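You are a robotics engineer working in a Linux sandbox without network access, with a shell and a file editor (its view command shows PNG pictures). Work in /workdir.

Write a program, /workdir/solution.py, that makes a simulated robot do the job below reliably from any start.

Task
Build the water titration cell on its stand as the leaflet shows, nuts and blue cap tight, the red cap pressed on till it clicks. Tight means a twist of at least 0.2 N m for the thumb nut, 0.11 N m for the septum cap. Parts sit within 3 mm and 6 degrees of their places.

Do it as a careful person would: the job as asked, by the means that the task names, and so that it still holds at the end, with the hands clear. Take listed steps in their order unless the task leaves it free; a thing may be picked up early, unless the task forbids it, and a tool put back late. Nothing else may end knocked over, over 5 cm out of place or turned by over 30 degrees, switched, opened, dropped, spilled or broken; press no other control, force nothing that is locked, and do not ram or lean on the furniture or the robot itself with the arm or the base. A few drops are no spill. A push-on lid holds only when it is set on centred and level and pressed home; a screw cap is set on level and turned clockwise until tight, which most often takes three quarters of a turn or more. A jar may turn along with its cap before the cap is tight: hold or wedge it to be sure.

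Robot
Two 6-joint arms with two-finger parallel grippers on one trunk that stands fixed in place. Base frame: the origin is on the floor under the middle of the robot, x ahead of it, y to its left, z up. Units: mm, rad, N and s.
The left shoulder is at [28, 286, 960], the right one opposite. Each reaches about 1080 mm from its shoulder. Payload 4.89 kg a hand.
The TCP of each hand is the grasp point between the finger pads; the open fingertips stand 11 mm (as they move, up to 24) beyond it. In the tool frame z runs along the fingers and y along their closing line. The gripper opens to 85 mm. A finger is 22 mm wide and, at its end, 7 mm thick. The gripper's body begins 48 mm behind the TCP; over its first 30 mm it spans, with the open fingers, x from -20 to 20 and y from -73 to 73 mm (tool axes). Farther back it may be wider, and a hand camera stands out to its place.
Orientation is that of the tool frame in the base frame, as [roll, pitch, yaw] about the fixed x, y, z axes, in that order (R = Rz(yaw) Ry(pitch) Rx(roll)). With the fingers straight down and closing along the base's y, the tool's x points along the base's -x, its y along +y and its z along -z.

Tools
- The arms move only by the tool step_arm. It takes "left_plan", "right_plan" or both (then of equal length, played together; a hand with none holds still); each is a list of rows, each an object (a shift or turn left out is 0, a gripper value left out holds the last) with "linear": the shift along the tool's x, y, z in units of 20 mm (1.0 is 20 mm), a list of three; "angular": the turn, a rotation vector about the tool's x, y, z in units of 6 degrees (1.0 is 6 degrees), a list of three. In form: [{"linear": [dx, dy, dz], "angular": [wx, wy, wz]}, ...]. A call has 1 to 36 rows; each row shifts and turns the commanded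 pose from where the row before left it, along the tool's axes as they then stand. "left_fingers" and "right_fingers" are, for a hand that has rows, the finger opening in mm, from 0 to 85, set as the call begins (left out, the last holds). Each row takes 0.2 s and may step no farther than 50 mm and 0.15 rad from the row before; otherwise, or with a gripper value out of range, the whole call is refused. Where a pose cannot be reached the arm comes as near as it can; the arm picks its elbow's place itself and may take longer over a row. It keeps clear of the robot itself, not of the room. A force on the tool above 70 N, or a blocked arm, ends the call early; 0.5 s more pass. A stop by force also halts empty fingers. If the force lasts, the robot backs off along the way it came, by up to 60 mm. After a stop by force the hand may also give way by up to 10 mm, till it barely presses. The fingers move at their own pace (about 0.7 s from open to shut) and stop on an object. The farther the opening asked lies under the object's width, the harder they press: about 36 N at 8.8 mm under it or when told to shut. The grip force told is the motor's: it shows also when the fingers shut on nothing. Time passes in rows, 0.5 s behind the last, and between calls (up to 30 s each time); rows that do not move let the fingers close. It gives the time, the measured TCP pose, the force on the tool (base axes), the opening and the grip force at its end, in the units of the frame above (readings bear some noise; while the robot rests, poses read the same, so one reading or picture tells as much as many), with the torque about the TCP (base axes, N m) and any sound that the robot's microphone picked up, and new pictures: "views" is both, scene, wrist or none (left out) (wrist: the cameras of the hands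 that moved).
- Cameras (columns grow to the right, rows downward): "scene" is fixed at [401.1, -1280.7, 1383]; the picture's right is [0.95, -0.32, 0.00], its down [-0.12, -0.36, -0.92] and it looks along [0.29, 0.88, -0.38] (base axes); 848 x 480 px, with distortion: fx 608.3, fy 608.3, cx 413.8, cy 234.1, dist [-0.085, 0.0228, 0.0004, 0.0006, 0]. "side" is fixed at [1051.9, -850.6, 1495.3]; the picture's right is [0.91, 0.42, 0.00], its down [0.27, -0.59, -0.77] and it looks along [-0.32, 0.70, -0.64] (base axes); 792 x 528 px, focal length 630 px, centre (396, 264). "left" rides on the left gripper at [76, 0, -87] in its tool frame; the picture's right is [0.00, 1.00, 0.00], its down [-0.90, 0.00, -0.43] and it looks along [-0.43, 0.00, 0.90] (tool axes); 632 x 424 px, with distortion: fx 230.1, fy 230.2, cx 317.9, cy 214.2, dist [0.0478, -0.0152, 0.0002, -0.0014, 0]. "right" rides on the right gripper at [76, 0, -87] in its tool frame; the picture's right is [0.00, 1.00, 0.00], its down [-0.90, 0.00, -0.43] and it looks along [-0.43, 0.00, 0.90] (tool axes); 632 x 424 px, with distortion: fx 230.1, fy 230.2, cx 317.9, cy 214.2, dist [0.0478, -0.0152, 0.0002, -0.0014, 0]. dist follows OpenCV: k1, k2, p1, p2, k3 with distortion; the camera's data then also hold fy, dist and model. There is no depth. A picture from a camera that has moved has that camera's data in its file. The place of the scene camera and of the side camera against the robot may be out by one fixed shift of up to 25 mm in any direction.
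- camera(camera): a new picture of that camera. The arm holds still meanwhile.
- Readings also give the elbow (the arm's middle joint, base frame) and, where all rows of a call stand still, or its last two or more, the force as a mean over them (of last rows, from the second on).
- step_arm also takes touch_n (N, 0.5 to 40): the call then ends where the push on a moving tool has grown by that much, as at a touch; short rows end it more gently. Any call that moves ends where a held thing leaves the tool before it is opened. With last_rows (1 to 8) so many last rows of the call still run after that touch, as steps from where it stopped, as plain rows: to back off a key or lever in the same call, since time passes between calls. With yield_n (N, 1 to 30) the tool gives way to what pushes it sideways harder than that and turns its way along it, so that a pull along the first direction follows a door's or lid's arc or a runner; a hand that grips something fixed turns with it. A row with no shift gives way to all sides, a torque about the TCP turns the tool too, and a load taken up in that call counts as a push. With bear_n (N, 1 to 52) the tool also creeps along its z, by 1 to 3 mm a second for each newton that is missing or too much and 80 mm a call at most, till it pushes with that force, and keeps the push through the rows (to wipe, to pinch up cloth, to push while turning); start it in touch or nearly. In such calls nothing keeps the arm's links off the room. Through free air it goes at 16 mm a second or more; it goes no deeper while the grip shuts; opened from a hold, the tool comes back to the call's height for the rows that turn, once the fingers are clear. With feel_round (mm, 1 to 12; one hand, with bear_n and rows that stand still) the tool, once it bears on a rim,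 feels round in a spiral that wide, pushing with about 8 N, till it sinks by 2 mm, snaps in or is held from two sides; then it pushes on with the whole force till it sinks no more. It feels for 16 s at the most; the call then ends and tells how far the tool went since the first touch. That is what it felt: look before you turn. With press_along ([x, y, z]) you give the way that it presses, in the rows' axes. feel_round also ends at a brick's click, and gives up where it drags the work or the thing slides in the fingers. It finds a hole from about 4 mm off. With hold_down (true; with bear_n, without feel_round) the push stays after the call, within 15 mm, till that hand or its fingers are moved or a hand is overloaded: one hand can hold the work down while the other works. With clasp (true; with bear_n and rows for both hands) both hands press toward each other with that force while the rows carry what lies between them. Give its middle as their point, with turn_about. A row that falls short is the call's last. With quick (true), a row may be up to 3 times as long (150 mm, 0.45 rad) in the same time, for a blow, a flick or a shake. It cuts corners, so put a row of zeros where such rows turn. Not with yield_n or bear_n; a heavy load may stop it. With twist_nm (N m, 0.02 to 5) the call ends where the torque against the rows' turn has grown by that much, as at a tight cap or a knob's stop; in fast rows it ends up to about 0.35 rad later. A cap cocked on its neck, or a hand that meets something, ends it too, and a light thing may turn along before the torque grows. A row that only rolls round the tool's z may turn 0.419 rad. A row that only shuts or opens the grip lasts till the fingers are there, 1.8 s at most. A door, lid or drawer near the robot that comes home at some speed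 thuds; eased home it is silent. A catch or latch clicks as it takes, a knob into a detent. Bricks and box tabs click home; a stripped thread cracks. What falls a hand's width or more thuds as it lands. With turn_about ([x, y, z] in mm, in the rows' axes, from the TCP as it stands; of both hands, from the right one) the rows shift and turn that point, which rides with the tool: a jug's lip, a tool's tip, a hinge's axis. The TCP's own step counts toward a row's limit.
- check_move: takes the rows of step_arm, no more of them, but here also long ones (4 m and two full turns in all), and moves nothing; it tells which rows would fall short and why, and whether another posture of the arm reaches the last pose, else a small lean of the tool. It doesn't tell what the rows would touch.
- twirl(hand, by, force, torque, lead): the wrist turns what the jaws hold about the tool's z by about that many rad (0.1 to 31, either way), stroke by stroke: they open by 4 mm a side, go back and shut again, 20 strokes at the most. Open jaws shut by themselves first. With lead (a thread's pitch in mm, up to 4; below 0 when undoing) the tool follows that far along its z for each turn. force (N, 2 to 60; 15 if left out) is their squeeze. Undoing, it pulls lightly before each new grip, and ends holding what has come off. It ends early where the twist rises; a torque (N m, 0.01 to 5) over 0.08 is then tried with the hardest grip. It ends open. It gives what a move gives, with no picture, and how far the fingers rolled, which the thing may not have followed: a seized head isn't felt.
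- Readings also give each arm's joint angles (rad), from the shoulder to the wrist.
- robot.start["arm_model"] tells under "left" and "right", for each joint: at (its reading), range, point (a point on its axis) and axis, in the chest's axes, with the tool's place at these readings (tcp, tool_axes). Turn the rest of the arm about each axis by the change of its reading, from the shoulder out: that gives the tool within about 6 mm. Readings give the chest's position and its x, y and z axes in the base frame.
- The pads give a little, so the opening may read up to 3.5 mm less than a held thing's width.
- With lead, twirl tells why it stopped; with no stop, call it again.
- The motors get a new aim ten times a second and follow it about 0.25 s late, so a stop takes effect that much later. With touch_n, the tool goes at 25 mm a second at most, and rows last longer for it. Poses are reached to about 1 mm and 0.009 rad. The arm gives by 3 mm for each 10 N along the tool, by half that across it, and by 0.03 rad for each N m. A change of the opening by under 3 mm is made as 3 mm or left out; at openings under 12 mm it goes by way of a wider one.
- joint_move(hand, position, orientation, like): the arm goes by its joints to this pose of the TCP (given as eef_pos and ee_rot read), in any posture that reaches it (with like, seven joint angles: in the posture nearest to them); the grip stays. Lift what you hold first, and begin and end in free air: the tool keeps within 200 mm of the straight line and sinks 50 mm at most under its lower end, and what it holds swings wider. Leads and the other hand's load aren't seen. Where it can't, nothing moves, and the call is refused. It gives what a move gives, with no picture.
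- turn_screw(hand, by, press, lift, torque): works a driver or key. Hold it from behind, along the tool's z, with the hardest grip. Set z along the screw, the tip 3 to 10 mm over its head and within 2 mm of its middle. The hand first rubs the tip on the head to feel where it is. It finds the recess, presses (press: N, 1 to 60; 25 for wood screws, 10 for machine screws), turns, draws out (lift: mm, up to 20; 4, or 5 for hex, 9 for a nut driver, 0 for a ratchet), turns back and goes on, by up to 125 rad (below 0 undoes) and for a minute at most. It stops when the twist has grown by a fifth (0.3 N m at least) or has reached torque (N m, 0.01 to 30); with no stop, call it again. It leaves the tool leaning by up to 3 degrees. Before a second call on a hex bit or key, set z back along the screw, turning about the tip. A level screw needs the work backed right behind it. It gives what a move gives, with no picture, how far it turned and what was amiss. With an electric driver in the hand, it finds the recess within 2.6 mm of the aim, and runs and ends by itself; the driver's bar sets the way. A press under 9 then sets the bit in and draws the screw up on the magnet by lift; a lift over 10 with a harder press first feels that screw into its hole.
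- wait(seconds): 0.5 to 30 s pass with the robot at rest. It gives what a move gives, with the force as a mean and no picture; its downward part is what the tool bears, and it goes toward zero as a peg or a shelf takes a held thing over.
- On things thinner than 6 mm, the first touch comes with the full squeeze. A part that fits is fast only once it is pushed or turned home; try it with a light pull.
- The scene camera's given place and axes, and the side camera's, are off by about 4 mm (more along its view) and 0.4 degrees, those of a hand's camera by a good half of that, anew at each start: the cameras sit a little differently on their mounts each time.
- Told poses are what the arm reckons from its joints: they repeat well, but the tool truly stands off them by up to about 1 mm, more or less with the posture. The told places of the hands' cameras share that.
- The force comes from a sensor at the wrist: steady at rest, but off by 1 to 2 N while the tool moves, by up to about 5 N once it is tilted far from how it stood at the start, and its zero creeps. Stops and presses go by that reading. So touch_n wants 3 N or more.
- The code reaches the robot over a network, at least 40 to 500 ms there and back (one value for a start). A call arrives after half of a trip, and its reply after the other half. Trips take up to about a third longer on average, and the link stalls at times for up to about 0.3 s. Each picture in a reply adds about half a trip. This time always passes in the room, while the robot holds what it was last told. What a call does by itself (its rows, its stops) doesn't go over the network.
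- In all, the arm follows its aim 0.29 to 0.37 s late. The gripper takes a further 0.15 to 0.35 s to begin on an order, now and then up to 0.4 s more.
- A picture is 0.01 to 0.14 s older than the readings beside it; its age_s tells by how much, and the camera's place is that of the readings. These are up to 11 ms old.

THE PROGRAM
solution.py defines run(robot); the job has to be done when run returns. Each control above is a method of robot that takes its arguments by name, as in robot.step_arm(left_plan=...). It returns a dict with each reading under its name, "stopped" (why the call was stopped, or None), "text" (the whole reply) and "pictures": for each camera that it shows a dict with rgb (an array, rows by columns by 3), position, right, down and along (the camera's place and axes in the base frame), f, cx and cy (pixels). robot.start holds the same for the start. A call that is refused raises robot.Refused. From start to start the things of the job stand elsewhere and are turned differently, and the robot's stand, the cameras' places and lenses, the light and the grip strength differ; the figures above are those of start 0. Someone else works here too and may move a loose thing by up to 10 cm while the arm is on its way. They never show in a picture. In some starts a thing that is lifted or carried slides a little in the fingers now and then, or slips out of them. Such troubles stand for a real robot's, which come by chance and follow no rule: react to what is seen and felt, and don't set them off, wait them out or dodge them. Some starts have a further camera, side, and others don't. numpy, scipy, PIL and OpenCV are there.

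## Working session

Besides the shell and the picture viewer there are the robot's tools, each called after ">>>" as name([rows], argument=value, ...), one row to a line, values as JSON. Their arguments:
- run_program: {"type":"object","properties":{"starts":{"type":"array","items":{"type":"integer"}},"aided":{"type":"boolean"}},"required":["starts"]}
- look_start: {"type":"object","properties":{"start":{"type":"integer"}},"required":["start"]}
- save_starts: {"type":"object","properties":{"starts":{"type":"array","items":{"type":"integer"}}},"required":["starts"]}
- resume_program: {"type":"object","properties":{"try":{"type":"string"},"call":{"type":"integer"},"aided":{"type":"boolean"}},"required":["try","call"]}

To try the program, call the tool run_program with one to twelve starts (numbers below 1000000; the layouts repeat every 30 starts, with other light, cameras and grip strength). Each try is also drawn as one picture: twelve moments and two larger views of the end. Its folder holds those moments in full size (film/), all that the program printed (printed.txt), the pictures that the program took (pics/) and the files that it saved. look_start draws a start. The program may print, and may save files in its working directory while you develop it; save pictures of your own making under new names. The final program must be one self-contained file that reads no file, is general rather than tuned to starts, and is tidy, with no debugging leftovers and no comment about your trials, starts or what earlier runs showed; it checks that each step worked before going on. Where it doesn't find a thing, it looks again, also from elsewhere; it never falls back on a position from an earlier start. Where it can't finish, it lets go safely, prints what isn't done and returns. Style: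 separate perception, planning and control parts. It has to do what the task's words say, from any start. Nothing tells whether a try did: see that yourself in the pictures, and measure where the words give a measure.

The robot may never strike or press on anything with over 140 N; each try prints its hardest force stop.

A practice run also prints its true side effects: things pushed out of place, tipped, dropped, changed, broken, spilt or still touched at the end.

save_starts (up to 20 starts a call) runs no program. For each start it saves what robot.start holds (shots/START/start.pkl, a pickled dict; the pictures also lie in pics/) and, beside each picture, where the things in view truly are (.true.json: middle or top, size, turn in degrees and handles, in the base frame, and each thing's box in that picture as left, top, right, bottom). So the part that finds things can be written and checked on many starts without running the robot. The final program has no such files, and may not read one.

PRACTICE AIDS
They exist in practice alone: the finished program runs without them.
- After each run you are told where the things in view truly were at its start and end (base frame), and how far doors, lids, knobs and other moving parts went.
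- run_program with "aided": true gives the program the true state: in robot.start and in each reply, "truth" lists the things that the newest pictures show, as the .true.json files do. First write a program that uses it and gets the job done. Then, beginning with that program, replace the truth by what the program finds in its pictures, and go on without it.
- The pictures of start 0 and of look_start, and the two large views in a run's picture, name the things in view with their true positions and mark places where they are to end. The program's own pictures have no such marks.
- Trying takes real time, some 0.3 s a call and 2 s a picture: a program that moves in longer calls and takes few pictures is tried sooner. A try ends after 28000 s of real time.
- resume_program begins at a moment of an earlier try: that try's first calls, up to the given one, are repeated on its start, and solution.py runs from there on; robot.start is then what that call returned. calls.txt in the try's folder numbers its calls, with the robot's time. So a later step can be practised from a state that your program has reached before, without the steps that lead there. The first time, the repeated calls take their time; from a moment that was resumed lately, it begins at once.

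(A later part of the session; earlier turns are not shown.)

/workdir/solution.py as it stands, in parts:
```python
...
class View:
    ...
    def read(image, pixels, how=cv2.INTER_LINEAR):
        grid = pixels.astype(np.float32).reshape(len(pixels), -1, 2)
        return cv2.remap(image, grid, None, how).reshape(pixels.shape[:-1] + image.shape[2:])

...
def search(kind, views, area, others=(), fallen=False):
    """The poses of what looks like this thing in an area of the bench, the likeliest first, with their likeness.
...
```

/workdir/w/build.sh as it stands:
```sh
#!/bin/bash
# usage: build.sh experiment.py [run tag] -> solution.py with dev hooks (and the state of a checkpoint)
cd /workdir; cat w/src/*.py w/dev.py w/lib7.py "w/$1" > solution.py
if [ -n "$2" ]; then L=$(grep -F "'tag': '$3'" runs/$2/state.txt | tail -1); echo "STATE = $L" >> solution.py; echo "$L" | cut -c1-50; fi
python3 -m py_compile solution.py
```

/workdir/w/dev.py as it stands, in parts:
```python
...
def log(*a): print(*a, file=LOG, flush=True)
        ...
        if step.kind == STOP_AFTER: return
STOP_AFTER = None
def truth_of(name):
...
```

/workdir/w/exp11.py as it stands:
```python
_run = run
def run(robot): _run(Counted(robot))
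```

>>> run_program(starts=[668,669,670,671,672,673,674,675,676,677,678,679])

```text
start 668: the program ran to its end; ended at 2493 s after 1188 calls; force stops 0; side effects: none; picture: runs/053_start668/film.png
truly, at the start (base frame, mm): titration cell middle [912.0, 288.0, 780.0], turned 113.0 degrees; cell stirrer middle [624.0, 29.0, 745.0], turned -134.0 degrees; seal ring middle [970.0, 479.0, 744.0], turned 110.0 degrees; cell cover middle [742.0, 320.0, 752.0], turned 70.0 degrees; septum middle [816.0, -241.0, 771.0], turned -90.0 degrees; electrode bush middle [938.0, 29.0, 752.0], turned -175.0 degrees; bored stopper middle [880.0, -74.0, 751.0], turned -24.0 degrees; indicator electrode middle [864.0, -218.0, 794.0], turned -90.0 degrees; drain tube middle [863.0, -264.0, 788.0], turned -90.0 degrees; generator electrode middle [635.0, -355.0, 783.0], turned 33.0 degrees; drying tube middle [858.0, -323.0, 775.0], turned 55.0 degrees; thumb nut middle [951.0, 89.0, 747.0], turned -172.0 degrees; thumb nut middle [673.0, 37.0, 747.0], turned -136.0 degrees; septum cap middle [661.0, -140.0, 750.0], turned -164.0 degrees; drying tube cap middle [645.0, -15.0, 746.0], turned -175.0 degrees
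truly, at the end (base frame, mm): titration cell middle [820.0, 70.0, 806.0], turned 97.0 degrees; cell stirrer middle [820.0, 70.0, 775.0], turned 93.0 degrees; seal ring middle [819.0, 70.0, 846.0], turned 95.0 degrees; cell cover middle [821.0, 70.0, 862.0], turned -90.0 degrees; septum middle [800.0, 91.0, 875.0], turned -60.0 degrees; electrode bush middle [842.0, 50.0, 872.0], turned -158.0 degrees; bored stopper middle [800.0, 50.0, 873.0], turned -27.0 degrees; indicator electrode middle [842.0, 50.0, 867.0], turned -61.0 degrees; drain tube middle [800.0, 50.0, 858.0], turned -56.0 degrees; generator electrode middle [841.0, 91.0, 857.0], turned 17.0 degrees; drying tube middle [841.0, 91.0, 917.0], turned 85.0 degrees; thumb nut middle [850.0, 142.0, 868.0], turned 88.0 degrees; thumb nut middle [850.0, -2.0, 868.0], turned -90.0 degrees; septum cap middle [800.0, 91.0, 876.0], turned -103.0 degrees; drying tube cap middle [841.0, 91.0, 951.0], turned -161.0 degrees
Trying again, as the left arm did not get through: stopped in row 16 (left hand): the held thing left the tool; the commanded pose is now the measured one.
Trying again, as the nut is not in the jaws.
The cell is built.

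start 669: the program ran to its end; ended at 2086 s after 967 calls; force stops 0; side effects: none; picture: runs/053_start669/film.png
truly, at the start (base frame, mm): titration cell middle [839.0, 168.0, 780.0], turned 51.0 degrees; cell stirrer middle [564.0, -107.0, 745.0], turned 110.0 degrees; seal ring middle [883.0, 403.0, 744.0], turned -168.0 degrees; cell cover middle [656.0, 356.0, 752.0], turned 112.0 degrees; septum middle [742.0, -336.0, 771.0], turned -90.0 degrees; electrode bush middle [753.0, 121.0, 752.0], turned 176.0 degrees; bored stopper middle [562.0, -291.0, 751.0], turned -135.0 degrees; indicator electrode middle [789.0, -313.0, 794.0], turned -90.0 degrees; drain tube middle [788.0, -359.0, 788.0], turned -90.0 degrees; generator electrode middle [644.0, -32.0, 783.0], turned -139.0 degrees; drying tube middle [629.0, -85.0, 775.0], turned -129.0 degrees; thumb nut middle [909.0, -79.0, 747.0], turned -27.0 degrees; thumb nut middle [656.0, -262.0, 747.0], turned -41.0 degrees; septum cap middle [564.0, -174.0, 750.0], turned -120.0 degrees; drying tube cap middle [657.0, -438.0, 746.0], turned -84.0 degrees; electrode holder middle [765.0, -290.0, 755.0], turned -90.0 degrees
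truly, at the end (base frame, mm): titration cell middle [770.0, -30.0, 806.0], turned 34.0 degrees; cell stirrer middle [770.0, -30.0, 775.0], turned 90.0 degrees; seal ring middle [769.0, -31.0, 846.0], turned 159.0 degrees; cell cover middle [769.0, -30.0, 862.0], turned -90.0 degrees; septum middle [749.0, -10.0, 875.0], turned -76.0 degrees; electrode bush middle [790.0, -50.0, 872.0], turned -63.0 degrees; bored stopper middle [749.0, -50.0, 873.0], turned -60.0 degrees; indicator electrode middle [790.0, -49.0, 867.0], turned -75.0 degrees; drain tube middle [749.0, -50.0, 858.0], turned -31.0 degrees; generator electrode middle [790.0, -9.0, 857.0], turned -124.0 degrees; drying tube middle [790.0, -10.0, 917.0], turned -130.0 degrees; thumb nut middle [800.0, -102.0, 868.0], turned -18.0 degrees; thumb nut middle [800.0, 42.0, 868.0], turned 17.0 degrees; septum cap middle [749.0, -9.0, 876.0], turned -75.0 degrees; drying tube cap middle [790.0, -10.0, 951.0], turned -54.0 degrees
Trying again, as the bush is not where it was.
Trying again, as the bush is not where it was.
Trying again, as the bush is not where it was.
Trying again, as the bush is not where it was.
The cell is built.

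start 670: the program ran to its end; ended at 1839 s after 899 calls; force stops 0; side effects: none; picture: runs/053_start670/film.png
truly, at the start (base frame, mm): titration cell middle [792.0, 223.0, 780.0], turned -87.0 degrees; cell stirrer middle [560.0, -155.0, 745.0], turned 44.0 degrees; seal ring middle [818.0, 359.0, 744.0], turned 8.0 degrees; cell cover middle [622.0, 171.0, 752.0], turned -117.0 degrees; septum middle [840.0, -371.0, 771.0], turned -81.0 degrees; electrode bush middle [631.0, -139.0, 752.0], turned 172.0 degrees; bored stopper middle [656.0, -233.0, 751.0], turned 114.0 degrees; indicator electrode middle [884.0, -340.0, 794.0], turned -81.0 degrees; drain tube middle [890.0, -386.0, 788.0], turned -81.0 degrees; generator electrode middle [717.0, -204.0, 783.0], turned 124.0 degrees; drying tube middle [635.0, -369.0, 775.0], turned -147.0 degrees; thumb nut middle [849.0, -175.0, 747.0], turned 117.0 degrees; thumb nut middle [616.0, -88.0, 747.0], turned -17.0 degrees; septum cap middle [552.0, -10.0, 750.0], turned -34.0 degrees; drying tube cap middle [575.0, -297.0, 746.0], turned 87.0 degrees
truly, at the end (base frame, mm): titration cell middle [769.0, -30.0, 806.0], turned -116.0 degrees; cell stirrer middle [770.0, -31.0, 775.0], turned 88.0 degrees; seal ring middle [769.0, -30.0, 846.0], turned -24.0 degrees; cell cover middle [771.0, -30.0, 862.0], turned -90.0 degrees; septum middle [750.0, -10.0, 875.0], turned -65.0 degrees; electrode bush middle [791.0, -51.0, 872.0], turned 176.0 degrees; bored stopper middle [750.0, -51.0, 873.0], turned -172.0 degrees; indicator electrode middle [792.0, -51.0, 867.0], turned -60.0 degrees; drain tube middle [751.0, -51.0, 858.0], turned -17.0 degrees; generator electrode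 middle [791.0, -9.0, 857.0], turned 170.0 degrees; drying tube middle [791.0, -9.0, 917.0], turned -117.0 degrees; thumb nut middle [800.0, 42.0, 868.0], turned 177.0 degrees; thumb nut middle [800.0, -102.0, 868.0], turned -20.0 degrees; septum cap middle [750.0, -10.0, 876.0], turned -6.0 degrees; drying tube cap middle [791.0, -9.0, 951.0], turned 90.0 degrees
Trying again, as the cell is not where it was.
The cell is built.

start 671: the program ran to its end; ended at 1806 s after 731 calls; force stops 0; side effects: none; picture: runs/053_start671/film.png
truly, at the start (base frame, mm): titration cell middle [830.0, 157.0, 780.0], turned -58.0 degrees; cell stirrer middle [548.0, 13.0, 745.0], turned -160.0 degrees; seal ring middle [714.0, 418.0, 744.0], turned 125.0 degrees; cell cover middle [634.0, 244.0, 752.0], turned -179.0 degrees; septum middle [719.0, -294.0, 771.0], turned -86.0 degrees; electrode bush middle [827.0, -305.0, 752.0], turned 43.0 degrees; bored stopper middle [567.0, -26.0, 751.0], turned -56.0 degrees; indicator electrode middle [765.0, -268.0, 794.0], turned -86.0 degrees; drain tube middle [767.0, -315.0, 788.0], turned -86.0 degrees; generator electrode middle [645.0, -209.0, 783.0], turned -10.0 degrees; drying tube middle [550.0, -266.0, 775.0], turned -68.0 degrees; thumb nut middle [609.0, -390.0, 747.0], turned 141.0 degrees; thumb nut middle [859.0, 4.0, 747.0], turned 41.0 degrees; septum cap middle [690.0, -116.0, 750.0], turned 67.0 degrees; drying tube cap middle [646.0, -304.0, 746.0], turned -23.0 degrees; electrode holder middle [740.0, -247.0, 755.0], turned -86.0 degrees
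truly, at the end (base frame, mm): titration cell middle [720.0, 20.0, 806.0], turned -72.0 degrees; cell stirrer middle [719.0, 18.0, 775.0], turned 89.0 degrees; seal ring middle [720.0, 20.0, 846.0], turned 94.0 degrees; cell cover middle [720.0, 21.0, 862.0], turned -90.0 degrees; septum middle [699.0, 41.0, 875.0], turned -60.0 degrees; electrode bush middle [741.0, 1.0, 872.0], turned 58.0 degrees; bored stopper middle [699.0, 1.0, 873.0], turned -10.0 degrees; indicator electrode middle [741.0, 1.0, 867.0], turned -75.0 degrees; drain tube middle [699.0, 1.0, 858.0], turned -31.0 degrees; generator electrode middle [740.0, 41.0, 857.0], turned 33.0 degrees; drying tube middle [740.0, 41.0, 917.0], turned -39.0 degrees; thumb nut middle [750.0, -52.0, 868.0], turned -152.0 degrees; thumb nut middle [750.0, 92.0, 868.0], turned 41.0 degrees; septum cap middle [699.0, 41.0, 876.0], turned 53.0 degrees; drying tube cap middle [740.0, 41.0, 951.0], turned 4.0 degrees
The cell is built.

start 672: the program ran to its end; ended at 1979 s after 1079 calls; force stops 0; side effects: none; picture: runs/053_start672/film.png
truly, at the start (base frame, mm): titration cell middle [681.0, 70.0, 780.0], turned -149.0 degrees; cell stirrer middle [823.0, 198.0, 745.0], turned -125.0 degrees; seal ring middle [788.0, 340.0, 744.0], turned 58.0 degrees; cell cover middle [568.0, 290.0, 752.0], turned -144.0 degrees; septum middle [792.0, -349.0, 771.0], turned -80.0 degrees; electrode bush middle [806.0, -101.0, 752.0], turned 129.0 degrees; bored stopper middle [552.0, -119.0, 751.0], turned 96.0 degrees; indicator electrode middle [835.0, -318.0, 794.0], turned -80.0 degrees; drain tube middle [842.0, -364.0, 788.0], turned -80.0 degrees; generator electrode middle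 [704.0, -400.0, 783.0], turned -119.0 degrees; drying tube middle [592.0, -301.0, 775.0], turned 1.0 degrees; thumb nut middle [552.0, -46.0, 747.0], turned -28.0 degrees; thumb nut middle [510.0, 72.0, 747.0], turned -102.0 degrees; septum cap middle [518.0, -216.0, 750.0], turned 119.0 degrees; drying tube cap middle [579.0, -387.0, 746.0], turned -144.0 degrees; electrode holder middle [808.0, -300.0, 755.0], turned -80.0 degrees
truly, at the end (base frame, mm): titration cell middle [720.0, -80.0, 806.0], turned -165.0 degrees; cell stirrer middle [719.0, -81.0, 775.0], turned 90.0 degrees; seal ring middle [720.0, -81.0, 846.0], turned 27.0 degrees; cell cover middle [720.0, -79.0, 862.0], turned -90.0 degrees; septum middle [700.0, -59.0, 875.0], turned -60.0 degrees; electrode bush middle [740.0, -100.0, 872.0], turned -30.0 degrees; bored stopper middle [699.0, -100.0, 873.0], turned 156.0 degrees; indicator electrode middle [740.0, -100.0, 867.0], turned -60.0 degrees; drain tube middle [699.0, -100.0, 858.0], turned -14.0 degrees; generator electrode middle [741.0, -59.0, 857.0], turned -60.0 degrees; drying tube middle [741.0, -59.0, 917.0], turned 17.0 degrees; thumb nut middle [750.0, -152.0, 868.0], turned -17.0 degrees; thumb nut middle [750.0, -8.0, 868.0], turned -81.0 degrees; septum cap middle [700.0, -59.0, 876.0], turned 153.0 degrees; drying tube cap middle [741.0, -59.0, 951.0], turned -114.0 degrees
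The cell is built.

start 673: the program ran to its end; ended at 2175 s after 1140 calls; force stops 0; side effects: none; picture: runs/053_start673/film.png
truly, at the start (base frame, mm): titration cell middle [874.0, 294.0, 780.0], turned 152.0 degrees; cell stirrer middle [690.0, 44.0, 745.0], turned -59.0 degrees; seal ring middle [855.0, 499.0, 744.0], turned -90.0 degrees; cell cover middle [688.0, 264.0, 752.0], turned -67.0 degrees; septum middle [725.0, -247.0, 771.0], turned -96.0 degrees; electrode bush middle [625.0, 126.0, 752.0], turned 7.0 degrees; bored stopper middle [932.0, -301.0, 751.0], turned -13.0 degrees; indicator electrode middle [775.0, -230.0, 794.0], turned -96.0 degrees; drain tube middle [769.0, -276.0, 788.0], turned -96.0 degrees; generator electrode middle [940.0, -95.0, 783.0], turned -45.0 degrees; drying tube middle [867.0, -80.0, 751.0], turned 179.0 degrees; thumb nut middle [680.0, 121.0, 747.0], turned -30.0 degrees; thumb nut middle [1042.0, -194.0, 747.0], turned 65.0 degrees; septum cap middle [623.0, -100.0, 750.0], turned -71.0 degrees; drying tube cap middle [852.0, -237.0, 746.0], turned -25.0 degrees; electrode holder middle [753.0, -204.0, 755.0], turned -96.0 degrees
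truly, at the end (base frame, mm): titration cell middle [820.0, 71.0, 806.0], turned 138.0 degrees; cell stirrer middle [820.0, 70.0, 775.0], turned -89.0 degrees; seal ring middle [821.0, 70.0, 846.0], turned -120.0 degrees; cell cover middle [820.0, 70.0, 862.0], turned -90.0 degrees; septum middle [800.0, 90.0, 875.0], turned -66.0 degrees; electrode bush middle [841.0, 50.0, 872.0], turned 6.0 degrees; bored stopper middle [800.0, 49.0, 873.0], turned 61.0 degrees; indicator electrode middle [842.0, 50.0, 867.0], turned -78.0 degrees; drain tube middle [800.0, 49.0, 858.0], turned -38.0 degrees; generator electrode middle [841.0, 91.0, 857.0], turned 2.0 degrees; drying tube middle [841.0, 91.0, 917.0], turned -72.0 degrees; thumb nut middle [850.0, -2.0, 868.0], turned -18.0 degrees; thumb nut middle [850.0, 142.0, 868.0], turned 129.0 degrees; septum cap middle [800.0, 91.0, 876.0], turned -12.0 degrees; drying tube cap middle [841.0, 91.0, 951.0], turned 5.0 degrees
The cell is built.

start 674: the program ran to its end; ended at 1919 s after 924 calls; force stops 0; side effects: none; picture: runs/053_start674/film.png
truly, at the start (base frame, mm): titration cell middle [881.0, 219.0, 780.0], turned 169.0 degrees; cell stirrer middle [638.0, -68.0, 745.0], turned 21.0 degrees; seal ring middle [822.0, 374.0, 744.0], turned 97.0 degrees; cell cover middle [635.0, 264.0, 752.0], turned 75.0 degrees; septum middle [864.0, -286.0, 771.0], turned -90.0 degrees; electrode bush middle [656.0, -264.0, 752.0], turned 178.0 degrees; bored stopper middle [862.0, -356.0, 751.0], turned -90.0 degrees; indicator electrode middle [912.0, -263.0, 794.0], turned -90.0 degrees; drain tube middle [911.0, -309.0, 788.0], turned -90.0 degrees; generator electrode middle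 [790.0, -157.0, 783.0], turned 47.0 degrees; drying tube middle [683.0, -344.0, 775.0], turned 139.0 degrees; thumb nut middle [873.0, -29.0, 747.0], turned 84.0 degrees; thumb nut middle [920.0, 4.0, 747.0], turned 22.0 degrees; septum cap middle [902.0, 72.0, 750.0], turned -171.0 degrees; drying tube cap middle [594.0, -78.0, 746.0], turned -23.0 degrees
truly, at the end (base frame, mm): titration cell middle [771.0, 20.0, 806.0], turned 152.0 degrees; cell stirrer middle [770.0, 20.0, 775.0], turned -89.0 degrees; seal ring middle [771.0, 20.0, 846.0], turned 69.0 degrees; cell cover middle [770.0, 19.0, 862.0], turned -90.0 degrees; septum middle [749.0, 40.0, 875.0], turned -76.0 degrees; electrode bush middle [790.0, -2.0, 872.0], turned -166.0 degrees; bored stopper middle [749.0, -1.0, 873.0], turned 76.0 degrees; indicator electrode middle [790.0, -2.0, 867.0], turned -75.0 degrees; drain tube middle [749.0, -1.0, 858.0], turned 24.0 degrees; generator electrode middle [790.0, 39.0, 857.0], turned 84.0 degrees; drying tube middle [790.0, 40.0, 917.0], turned 169.0 degrees; thumb nut middle [800.0, -52.0, 868.0], turned -20.0 degrees; thumb nut middle [800.0, 92.0, 868.0], turned 31.0 degrees; septum cap middle [749.0, 40.0, 876.0], turned -97.0 degrees; drying tube cap middle [790.0, 40.0, 951.0], turned 7.0 degrees
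Trying again, as the red cap is not where it was.
The cell is built.

start 675: the program ran to its end; ended at 1821 s after 751 calls; force stops 0; side effects: none; picture: runs/053_start675/film.png
truly, at the start (base frame, mm): titration cell middle [821.0, 154.0, 780.0], turned -89.0 degrees; cell stirrer middle [894.0, -50.0, 745.0], turned 50.0 degrees; seal ring middle [871.0, 285.0, 744.0], turned -88.0 degrees; cell cover middle [653.0, 297.0, 752.0], turned 71.0 degrees; septum middle [763.0, -307.0, 771.0], turned -103.0 degrees; electrode bush middle [800.0, -411.0, 752.0], turned -114.0 degrees; bored stopper middle [896.0, -324.0, 751.0], turned 138.0 degrees; indicator electrode middle [815.0, -295.0, 794.0], turned -103.0 degrees; drain tube middle [803.0, -340.0, 788.0], turned -103.0 degrees; generator electrode middle [732.0, -493.0, 783.0], turned -49.0 degrees; drying tube middle [683.0, -361.0, 775.0], turned -75.0 degrees; thumb nut middle [656.0, -222.0, 747.0], turned -143.0 degrees; thumb nut middle [604.0, 101.0, 747.0], turned -138.0 degrees; septum cap middle [625.0, -10.0, 750.0], turned -145.0 degrees; drying tube cap middle [554.0, -325.0, 746.0], turned -99.0 degrees
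truly, at the end (base frame, mm): titration cell middle [770.0, -30.0, 806.0], turned -177.0 degrees; cell stirrer middle [769.0, -30.0, 775.0], turned 89.0 degrees; seal ring middle [770.0, -31.0, 846.0], turned -119.0 degrees; cell cover middle [770.0, -30.0, 862.0], turned -90.0 degrees; septum middle [750.0, -10.0, 875.0], turned -89.0 degrees; electrode bush middle [791.0, -50.0, 872.0], turned -67.0 degrees; bored stopper middle [750.0, -50.0, 874.0], turned -149.0 degrees; indicator electrode middle [791.0, -51.0, 867.0], turned -88.0 degrees; drain tube middle [750.0, -51.0, 859.0], turned -42.0 degrees; generator electrode middle [791.0, -10.0, 857.0], turned 10.0 degrees; drying tube middle [791.0, -10.0, 917.0], turned -60.0 degrees; thumb nut middle [800.0, 42.0, 868.0], turned -83.0 degrees; thumb nut middle [800.0, -102.0, 868.0], turned -117.0 degrees; septum cap middle [750.0, -10.0, 876.0], turned -103.0 degrees; drying tube cap middle [791.0, -10.0, 951.0], turned -85.0 degrees
The cell is built.

start 676: the program ran to its end; ended at 2030 s after 949 calls; force stops 0; side effects: none; picture: runs/053_start676/film.png
truly, at the start (base frame, mm): titration cell middle [845.0, 133.0, 780.0], turned -167.0 degrees; cell stirrer middle [518.0, 86.0, 745.0], turned -121.0 degrees; seal ring middle [774.0, 302.0, 744.0], turned 172.0 degrees; cell cover middle [595.0, 301.0, 752.0], turned -101.0 degrees; septum middle [720.0, -255.0, 771.0], turned -84.0 degrees; electrode bush middle [672.0, -325.0, 752.0], turned -127.0 degrees; bored stopper middle [870.0, -107.0, 751.0], turned 142.0 degrees; indicator electrode middle [766.0, -227.0, 794.0], turned -84.0 degrees; drain tube middle [769.0, -274.0, 788.0], turned -84.0 degrees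; generator electrode middle [839.0, -216.0, 783.0], turned -56.0 degrees; drying tube middle [532.0, -41.0, 775.0], turned -56.0 degrees; thumb nut middle [841.0, -2.0, 747.0], turned -9.0 degrees; thumb nut middle [517.0, -173.0, 747.0], turned 89.0 degrees; septum cap middle [550.0, -110.0, 750.0], turned 102.0 degrees; drying tube cap middle [851.0, -62.0, 746.0], turned 116.0 degrees; electrode holder middle [739.0, -207.0, 755.0], turned -84.0 degrees
truly, at the end (base frame, mm): titration cell middle [720.0, 20.0, 806.0], turned 176.0 degrees; cell stirrer middle [720.0, 19.0, 775.0], turned 91.0 degrees; seal ring middle [719.0, 20.0, 846.0], turned 141.0 degrees; cell cover middle [720.0, 21.0, 862.0], turned -90.0 degrees; septum middle [699.0, 41.0, 875.0], turned -60.0 degrees; electrode bush middle [740.0, 0.0, 872.0], turned -113.0 degrees; bored stopper middle [700.0, 0.0, 873.0], turned -157.0 degrees; indicator electrode middle [740.0, -1.0, 867.0], turned -69.0 degrees; drain tube middle [699.0, 0.0, 858.0], turned -21.0 degrees; generator electrode middle [740.0, 41.0, 857.0], turned -11.0 degrees; drying tube middle [741.0, 41.0, 917.0], turned -55.0 degrees; thumb nut middle [750.0, 92.0, 868.0], turned 154.0 degrees; thumb nut middle [750.0, -52.0, 868.0], turned 138.0 degrees; septum cap middle [699.0, 41.0, 876.0], turned 131.0 degrees; drying tube cap middle [741.0, 41.0, 951.0], turned 115.0 degrees
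The cell is built.

start 677: the program ran to its end; ended at 2255 s after 1049 calls; force stops 0; side effects: none; picture: runs/053_start677/film.png
truly, at the start (base frame, mm): titration cell middle [965.0, 39.0, 780.0], turned -97.0 degrees; cell stirrer middle [907.0, -175.0, 745.0], turned -87.0 degrees; seal ring middle [909.0, 330.0, 744.0], turned 132.0 degrees; cell cover middle [728.0, 334.0, 752.0], turned -84.0 degrees; septum middle [935.0, -351.0, 771.0], turned -88.0 degrees; electrode bush middle [664.0, -9.0, 752.0], turned 25.0 degrees; bored stopper middle [724.0, -242.0, 751.0], turned 112.0 degrees; indicator electrode middle [983.0, -327.0, 794.0], turned -88.0 degrees; drain tube middle [983.0, -373.0, 788.0], turned -88.0 degrees; generator electrode middle [635.0, -396.0, 783.0], turned -59.0 degrees; drying tube middle [921.0, -61.0, 775.0], turned -43.0 degrees; thumb nut middle [710.0, -126.0, 747.0], turned -131.0 degrees; thumb nut middle [759.0, -420.0, 747.0], turned -44.0 degrees; septum cap middle [617.0, -128.0, 750.0], turned 180.0 degrees; drying tube cap middle [640.0, -337.0, 746.0], turned 10.0 degrees
truly, at the end (base frame, mm): titration cell middle [820.0, -30.0, 806.0], turned -87.0 degrees; cell stirrer middle [819.0, -29.0, 775.0], turned -89.0 degrees; seal ring middle [820.0, -30.0, 846.0], turned 101.0 degrees; cell cover middle [820.0, -30.0, 862.0], turned -90.0 degrees; septum middle [799.0, -9.0, 875.0], turned -75.0 degrees; electrode bush middle [840.0, -50.0, 872.0], turned 7.0 degrees; bored stopper middle [799.0, -50.0, 873.0], turned -174.0 degrees; indicator electrode middle [841.0, -50.0, 867.0], turned -73.0 degrees; drain tube middle [799.0, -50.0, 858.0], turned -9.0 degrees; generator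 electrode middle [840.0, -10.0, 857.0], turned -75.0 degrees; drying tube middle [840.0, -10.0, 917.0], turned -27.0 degrees; thumb nut middle [850.0, -102.0, 868.0], turned -108.0 degrees; thumb nut middle [850.0, 42.0, 868.0], turned -6.0 degrees; septum cap middle [799.0, -9.0, 876.0], turned -136.0 degrees; drying tube cap middle [840.0, -10.0, 951.0], turned 25.0 degrees
The cell is built.

start 678: the program ran to its end; ended at 2065 s after 1034 calls; force stops 0; side effects: none; picture: runs/053_start678/film.png
truly, at the start (base frame, mm): titration cell middle [654.0, 54.0, 780.0], turned 1.0 degrees; cell stirrer middle [653.0, -130.0, 745.0], turned -125.0 degrees; seal ring middle [908.0, 317.0, 744.0], turned -7.0 degrees; cell cover middle [676.0, 239.0, 752.0], turned -93.0 degrees; septum middle [824.0, -305.0, 771.0], turned -91.0 degrees; electrode bush middle [929.0, -402.0, 752.0], turned -121.0 degrees; bored stopper middle [752.0, -436.0, 751.0], turned -94.0 degrees; indicator electrode middle [872.0, -283.0, 794.0], turned -91.0 degrees; drain tube middle [870.0, -329.0, 788.0], turned -91.0 degrees; generator electrode middle [704.0, -61.0, 783.0], turned -3.0 degrees; drying tube middle [756.0, -161.0, 751.0], turned -176.0 degrees; thumb nut middle [755.0, -338.0, 747.0], turned 179.0 degrees; thumb nut middle [605.0, -176.0, 747.0], turned 127.0 degrees; septum cap middle [629.0, -237.0, 750.0], turned 2.0 degrees; drying tube cap middle [969.0, -325.0, 746.0], turned -166.0 degrees
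truly, at the end (base frame, mm): titration cell middle [820.0, -30.0, 806.0], turned -13.0 degrees; cell stirrer middle [819.0, -29.0, 775.0], turned 91.0 degrees; seal ring middle [820.0, -31.0, 846.0], turned -38.0 degrees; cell cover middle [819.0, -31.0, 862.0], turned -90.0 degrees; septum middle [799.0, -10.0, 875.0], turned -99.0 degrees; electrode bush middle [841.0, -51.0, 872.0], turned -90.0 degrees; bored stopper middle [799.0, -51.0, 873.0], turned -1.0 degrees; indicator electrode middle [841.0, -51.0, 867.0], turned -76.0 degrees; drain tube middle [799.0, -51.0, 858.0], turned -32.0 degrees; generator electrode middle [840.0, -10.0, 857.0], turned -41.0 degrees; drying tube middle [840.0, -10.0, 917.0], turned 94.0 degrees; thumb nut middle [850.0, 42.0, 868.0], turned -119.0 degrees; thumb nut middle [850.0, -102.0, 868.0], turned 160.0 degrees; septum cap middle [799.0, -10.0, 876.0], turned 68.0 degrees; drying tube cap middle [840.0, -10.0, 951.0], turned -158.0 degrees
Trying again, as the red cap is not where it was.
The cell is built.

start 679: the program ran to its end; ended at 2245 s after 1004 calls; force stops 0; side effects: none; picture: runs/053_start679/film.png
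truly, at the start (base frame, mm): titration cell middle [686.0, 226.0, 780.0], turned 116.0 degrees; cell stirrer middle [868.0, -76.0, 745.0], turned 64.0 degrees; seal ring middle [957.0, 321.0, 744.0], turned -159.0 degrees; cell cover middle [651.0, 396.0, 752.0], turned -171.0 degrees; septum middle [678.0, -277.0, 771.0], turned -85.0 degrees; electrode bush middle [636.0, -372.0, 752.0], turned -71.0 degrees; bored stopper middle [914.0, -105.0, 751.0], turned 58.0 degrees; indicator electrode middle [724.0, -251.0, 794.0], turned -85.0 degrees; drain tube middle [726.0, -297.0, 788.0], turned -85.0 degrees; generator electrode middle [627.0, 50.0, 783.0], turned 38.0 degrees; drying tube middle [702.0, -101.0, 751.0], turned -85.0 degrees; thumb nut middle [600.0, -75.0, 747.0], turned -11.0 degrees; thumb nut middle [666.0, -16.0, 747.0], turned 82.0 degrees; septum cap middle [550.0, -125.0, 750.0], turned 123.0 degrees; drying tube cap middle [613.0, -244.0, 746.0], turned 85.0 degrees; electrode holder middle [698.0, -230.0, 755.0], turned -85.0 degrees
truly, at the end (base frame, mm): titration cell middle [770.0, 20.0, 806.0], turned 99.0 degrees; cell stirrer middle [769.0, 20.0, 775.0], turned -91.0 degrees; seal ring middle [770.0, 19.0, 846.0], turned 169.0 degrees; cell cover middle [769.0, 20.0, 862.0], turned -90.0 degrees; septum middle [749.0, 41.0, 875.0], turned -55.0 degrees; electrode bush middle [790.0, 0.0, 872.0], turned -39.0 degrees; bored stopper middle [749.0, 0.0, 873.0], turned 119.0 degrees; indicator electrode middle [790.0, 0.0, 867.0], turned -74.0 degrees; drain tube middle [749.0, 0.0, 858.0], turned -23.0 degrees; generator electrode middle [790.0, 41.0, 857.0], turned 54.0 degrees; drying tube middle [790.0, 40.0, 917.0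], turned -145.0 degrees; thumb nut middle [800.0, -52.0, 868.0], turned 30.0 degrees; thumb nut middle [800.0, 92.0, 868.0], turned 122.0 degrees; septum cap middle [749.0, 41.0, 876.0], turned -177.0 degrees; drying tube cap middle [790.0, 40.0, 951.0], turned 100.0 degrees
The cell is built.
```

View /workdir/runs/053_start669/film.png

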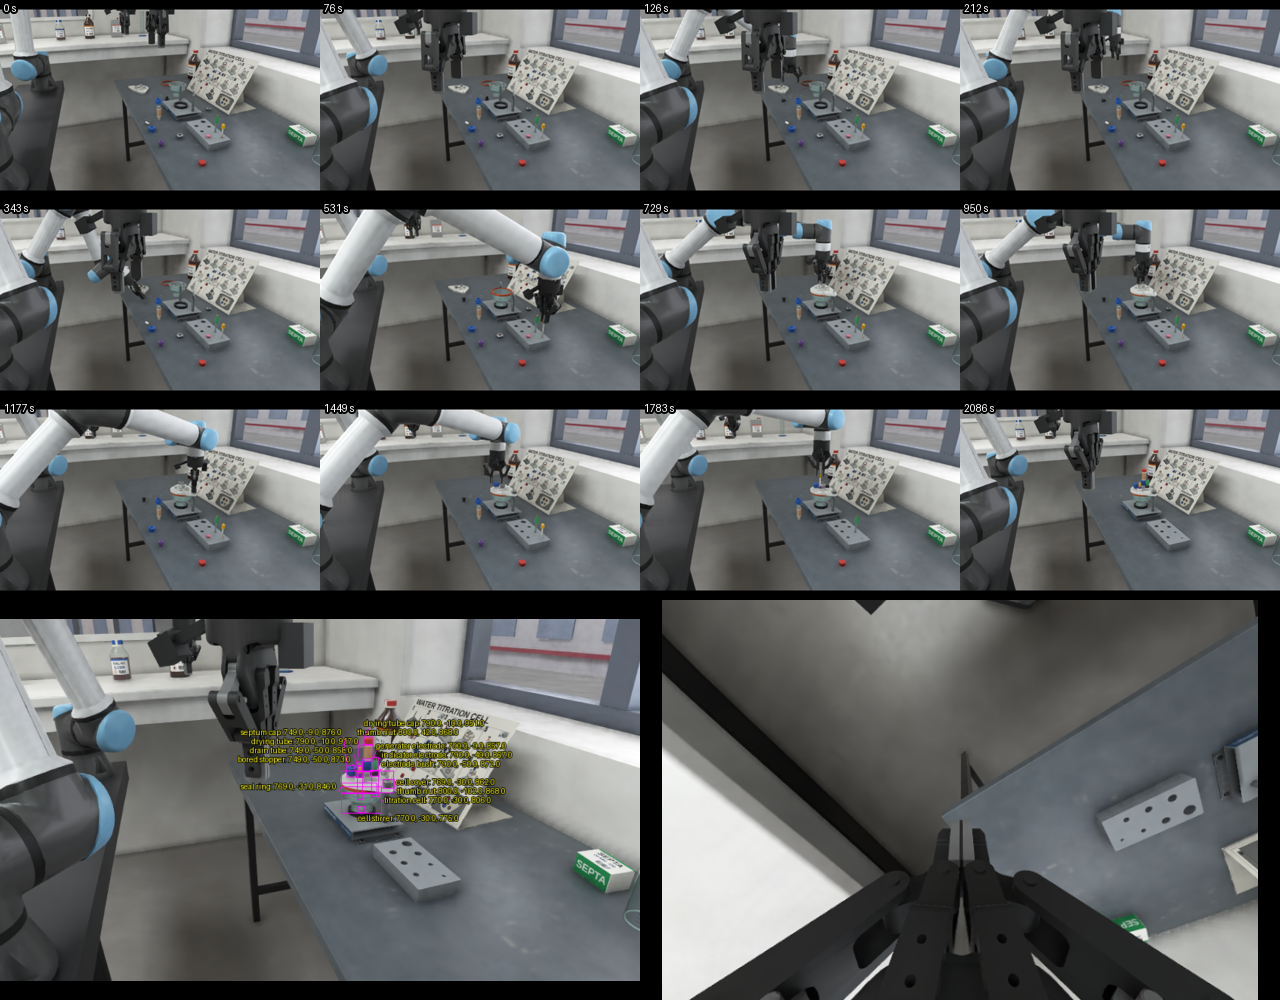

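```bash
cd /workdir/w; python3 - <<'E'
import glob, re
for d in sorted(glob.glob('/workdir/runs/051_start*')):
    L = open(d + '/log.txt').read().split('\n'); out = []; last = None
    for l in L:
        m = re.search(r'stroke \d+ \w+ left (\S+) twist (\S+)', l)
        if m: last = m.group(2)
        m = re.match(r'== checkpoint done(\d+)', l)
        if m and m.group(1) in ('4', '5', '7'): out.append(last)
    red = [l.split()[-1] for l in L if l.startswith(('   TOP pressed', '   TOP harder'))][-1]
    print(d[-3:], 'nut, nut, cap twist:', out, 'click', red, 'pushes', sum(l.startswith('BAR') for l in L))
E
grep -hE "not where it was" -B4 ../runs/051_start{658,662,666}/log.txt | grep -vE "^   #|shot" | cut -c1-140; ./build.sh exp11.py; sed -i 's/^STOP_AFTER = None/STOP_AFTER = "cell"/' ../solution.py
```

```text
656 nut, nut, cap twist: ['0.45', '0.38', '0.54'] click True pushes 6
657 nut, nut, cap twist: ['0.39', '0.34', '0.19'] click True pushes 5
658 nut, nut, cap twist: ['0.39', '0.32', '0.46'] click True pushes 10
659 nut, nut, cap twist: ['0.36', '0.58', '0.44'] click True pushes 8
660 nut, nut, cap twist: ['0.33', '0.44', '0.19'] click False pushes 2
661 nut, nut, cap twist: ['0.36', '0.31', '0.2'] click True pushes 4
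662 nut, nut, cap twist: ['0.38', '0.32', '0.54'] click True pushes 2
663 nut, nut, cap twist: ['0.33', '0.38', '0.59'] click True pushes 4
664 nut, nut, cap twist: ['0.38', '0.4', '0.2'] click True pushes 14
665 nut, nut, cap twist: ['0.34', '0.38', '0.2'] click True pushes 2
666 nut, nut, cap twist: ['0.43', '0.48', '0.56'] click True pushes 4
667 nut, nut, cap twist: ['0.4', '0.28', '0.2'] click True pushes 5
   rival 0.03 [0.3 4.7]
   seen bush [-0.31 -0.26  0.  ] 0.0
TROUBLE the bush is not where it was
--
   rival -0.16 [0.3 3.8]
   seen red cap [ 0.31 -0.14 -0.04] 0.0
TROUBLE the red cap is not where it was
--
   rival 0.04 [0.7 7. ]
   seen stopper [ 0.08 -0.66 -0.08] 0.0
TROUBLE the stopper is not where it was
```

>>> run_program(starts=[669], aided=true)

```text
start 669: the program ran to its end; ended at 503 s after 239 calls; force stops 0; side effects: none; picture: runs/054_start669/film.png
truly, at the start (base frame, mm): titration cell middle [839.0, 168.0, 780.0], turned 51.0 degrees; cell stirrer middle [564.0, -107.0, 745.0], turned 110.0 degrees; seal ring middle [883.0, 403.0, 744.0], turned -168.0 degrees; cell cover middle [656.0, 356.0, 752.0], turned 112.0 degrees; septum middle [742.0, -336.0, 771.0], turned -90.0 degrees; electrode bush middle [753.0, 121.0, 752.0], turned 176.0 degrees; bored stopper middle [562.0, -291.0, 751.0], turned -135.0 degrees; indicator electrode middle [789.0, -313.0, 794.0], turned -90.0 degrees; drain tube middle [788.0, -359.0, 788.0], turned -90.0 degrees; generator electrode middle [644.0, -32.0, 783.0], turned -139.0 degrees; drying tube middle [629.0, -85.0, 775.0], turned -129.0 degrees; thumb nut middle [909.0, -79.0, 747.0], turned -27.0 degrees; thumb nut middle [656.0, -262.0, 747.0], turned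 -41.0 degrees; septum cap middle [564.0, -174.0, 750.0], turned -120.0 degrees; drying tube cap middle [657.0, -438.0, 746.0], turned -84.0 degrees; electrode holder middle [765.0, -290.0, 755.0], turned -90.0 degrees
truly, at the end (base frame, mm): titration cell middle [770.0, -30.0, 806.0], turned 36.0 degrees; cell stirrer middle [564.0, -107.0, 745.0], turned 110.0 degrees; seal ring middle [883.0, 403.0, 744.0], turned -168.0 degrees; cell cover middle [656.0, 356.0, 752.0], turned 112.0 degrees; septum middle [742.0, -336.0, 771.0], turned -90.0 degrees; electrode bush middle [622.0, 145.0, 750.0], turned -80.0 degrees; bored stopper middle [562.0, -291.0, 751.0], turned -135.0 degrees; indicator electrode middle [789.0, -313.0, 794.0], turned -90.0 degrees; drain tube middle [788.0, -359.0, 788.0], turned -90.0 degrees; generator electrode middle [644.0, -32.0, 783.0], turned -139.0 degrees; drying tube middle [629.0, -85.0, 775.0], turned -129.0 degrees; thumb nut middle [909.0, -79.0, 747.0], turned -27.0 degrees; thumb nut middle [656.0, -262.0, 747.0], turned -41.0 degrees; septum cap middle [564.0, -174.0, 750.0], turned -120.0 degrees; drying tube cap middle [657.0, -438.0, 746.0], turned -84.0 degrees
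Trying again, as the bush is not where it was.
Trying again, as the bush is not where it was.
Trying again, as the bush is not where it was.
Trying again, as the bush is not where it was.
Trying again, as the bush is not where it was.
Trying again, as the bush is not where it was.
Not done: centring the stirrer, seal ring, stirrer, cover, nut, nut, septum, blue cap, stopper, bush, drain, indicator, generator, drying tube, red cap.
```

```bash
cd /workdir && grep -E "PLAN|STAGE|TROUBLE|locate bush|seen|rival|checkpoint|shot" runs/054_start669/log.txt | tr '\n' ';' | sed 's/   shot/ s/g; s/array//g' | tr ';' '\n' | grep -v "^ s" | cut -c1-150; grep -B3 "seen bush" runs/054_start669/log.txt | grep shot | tr '\n' ' '
```

```text
   locate bush [(0.64, ([752., 121., 752.]), -1.0), (0.35, ([751., 122., 750.]), 0.2)]
== checkpoint survey call 21 cpu 24
STAGE bush left 6.3 [632.28 146.23 757.  ] -1.0 0.0 [45, 45] 22
   rival -0.46 [1.  2.8]
   seen bush [-0.55  0.58  0.55] 0.73
   locate bush [(0.59, ([622., 144., 750.]), 0.2), (0.39, ([618., 145., 752.]), -1.0)]
   locate bush [(0.39, ([630., 144., 752.]), -1.0), (0.35, ([629., 144., 752.]), 1.0)]
   locate bush [(0.27, ([423.,  91., 750.]), 0.3), (0.21, ([400., 145., 751.]), -0.0)]
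   locate bush [(0.61, ([622., 145., 750.]), 0.3), (0.37, ([624., 144., 751.]), 0.0)]
   locate bush [(0.26, ([720.,  74., 758.]), 0.3), (0.15, ([725.,  73., 758.]), -0.0)]
   locate bush [(0.61, ([622., 145., 750.]), 0.3), (0.37, ([624., 144., 751.]), 0.0)]
   locate bush [(0.66, ([646., 329., 773.]), -1.0), (0.59, ([646., 329., 774.]), 1.0)]
STAGE bush left 5.5 [602.24 146.1  757.  ] -1.0 0.0 [49, 38] 22
   rival -0.13 [2.3 3.9]
   seen bush [-2.3   0.4   2.01] 0.12
TROUBLE the bush is not where it was
   locate bush [(0.51, ([645., 328., 775.]), -1.0), (0.39, ([620., 145., 750.]), 0.2)]
   locate bush [(0.69, ([646., 328., 772.]), -1.0), (0.6, ([646., 329., 777.]), 1.0)]
STAGE bush left 5.4 [602.24 146.1  757.  ] -1.0 0.0 [48, 38] 22
   rival 0.01 [1.4 4.5]
   seen bush [0.46 1.18 0.99] 0.06
TROUBLE the bush is not where it was
   locate bush [(0.51, ([645., 328., 776.]), -1.0), (0.38, ([623., 156., 752.]), 1.0)]
   locate bush [(0.69, ([646., 328., 773.]), -1.0), (0.62, ([646., 328., 774.]), 1.0)]
STAGE bush left 5.6 [602.24 146.1  757.  ] -1.0 0.0 [41, 45] 22
   rival -0.21 [2.6 6.2]
   seen bush [ 0.69 -2.79  2.97] 0.14
TROUBLE the bush is not where it was
   locate bush [(0.57, ([622., 144., 750.]), 0.3), (0.5, ([645., 328., 776.]), -1.0)]
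   locate bush [(0.31, ([621., 147., 750.]), 0.2), (0.3, ([629., 145., 752.]), 1.0)]
   locate bush [(0.69, ([646., 329., 773.]), -1.0), (0.63, ([646., 329., 776.]), 1.0)]
STAGE bush left 5.5 [602.24 146.1  757.  ] -1.0 0.0 [49, 38] 22
   rival -0.11 [1.9 2.7]
   seen bush [-2.09  0.32  1.22] 0.13
TROUBLE the bush is not where it was
   locate bush [(0.54, ([645., 328., 775.]), -1.0), (0.39, ([620., 145., 750.]), 0.2)]
   locate bush [(0.67, ([646., 328., 772.]), -1.0), (0.61, ([646., 328., 773.]), 1.0)]
STAGE bush left 5.6 [602.24 146.1  757.  ] -1.0 0.0 [41, 45] 22
   rival -0.18 [2.2 6.2]
   seen bush [ 0.62 -3.01  2.32] 0.13
TROUBLE the bush is not where it was
   locate bush [(0.52, ([645., 328., 775.]), -1.0), (0.37, ([645., 328., 774.]), 1.0)]
   locate bush [(0.69, ([646., 328., 773.]), -1.0), (0.62, ([646., 328., 774.]), 1.0)]
STAGE bush left 5.4 [602.24 146.1  757.  ] -1.0 0.0 [48, 38] 22
   rival -0.04 [0.9 5.3]
   seen bush [-1.84 -0.61  1.36] 0.1
TROUBLE the bush is not where it was
   locate bush [(0.52, ([645., 328., 776.]), -1.0), (0.4, ([644., 327., 771.]), 1.0)]
   locate bush [(0.68, ([645., 329., 773.]), -1.0), (0.61, ([646., 329., 777.]), 1.0)]
STAGE bush left 5.5 [602.24 146.1  757.  ] -1.0 0.0 [49, 38] 22
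   rival -0.13 [2.1 4.7]
   seen bush [-2.08 -0.15  0.8 ] 0.13
TROUBLE the bush is not where it was
PLAN cell left 1.7 tilt [0, 0] hold [  0.   -48.3   86.58] 21.5
   seen cell [-0.31  0.36  0.  ] 0.75
== checkpoint done0 call 237 cpu 95
   shot 10    shot 43    shot 50    shot 57    shot 67    shot 74    shot 81    shot 88 
```

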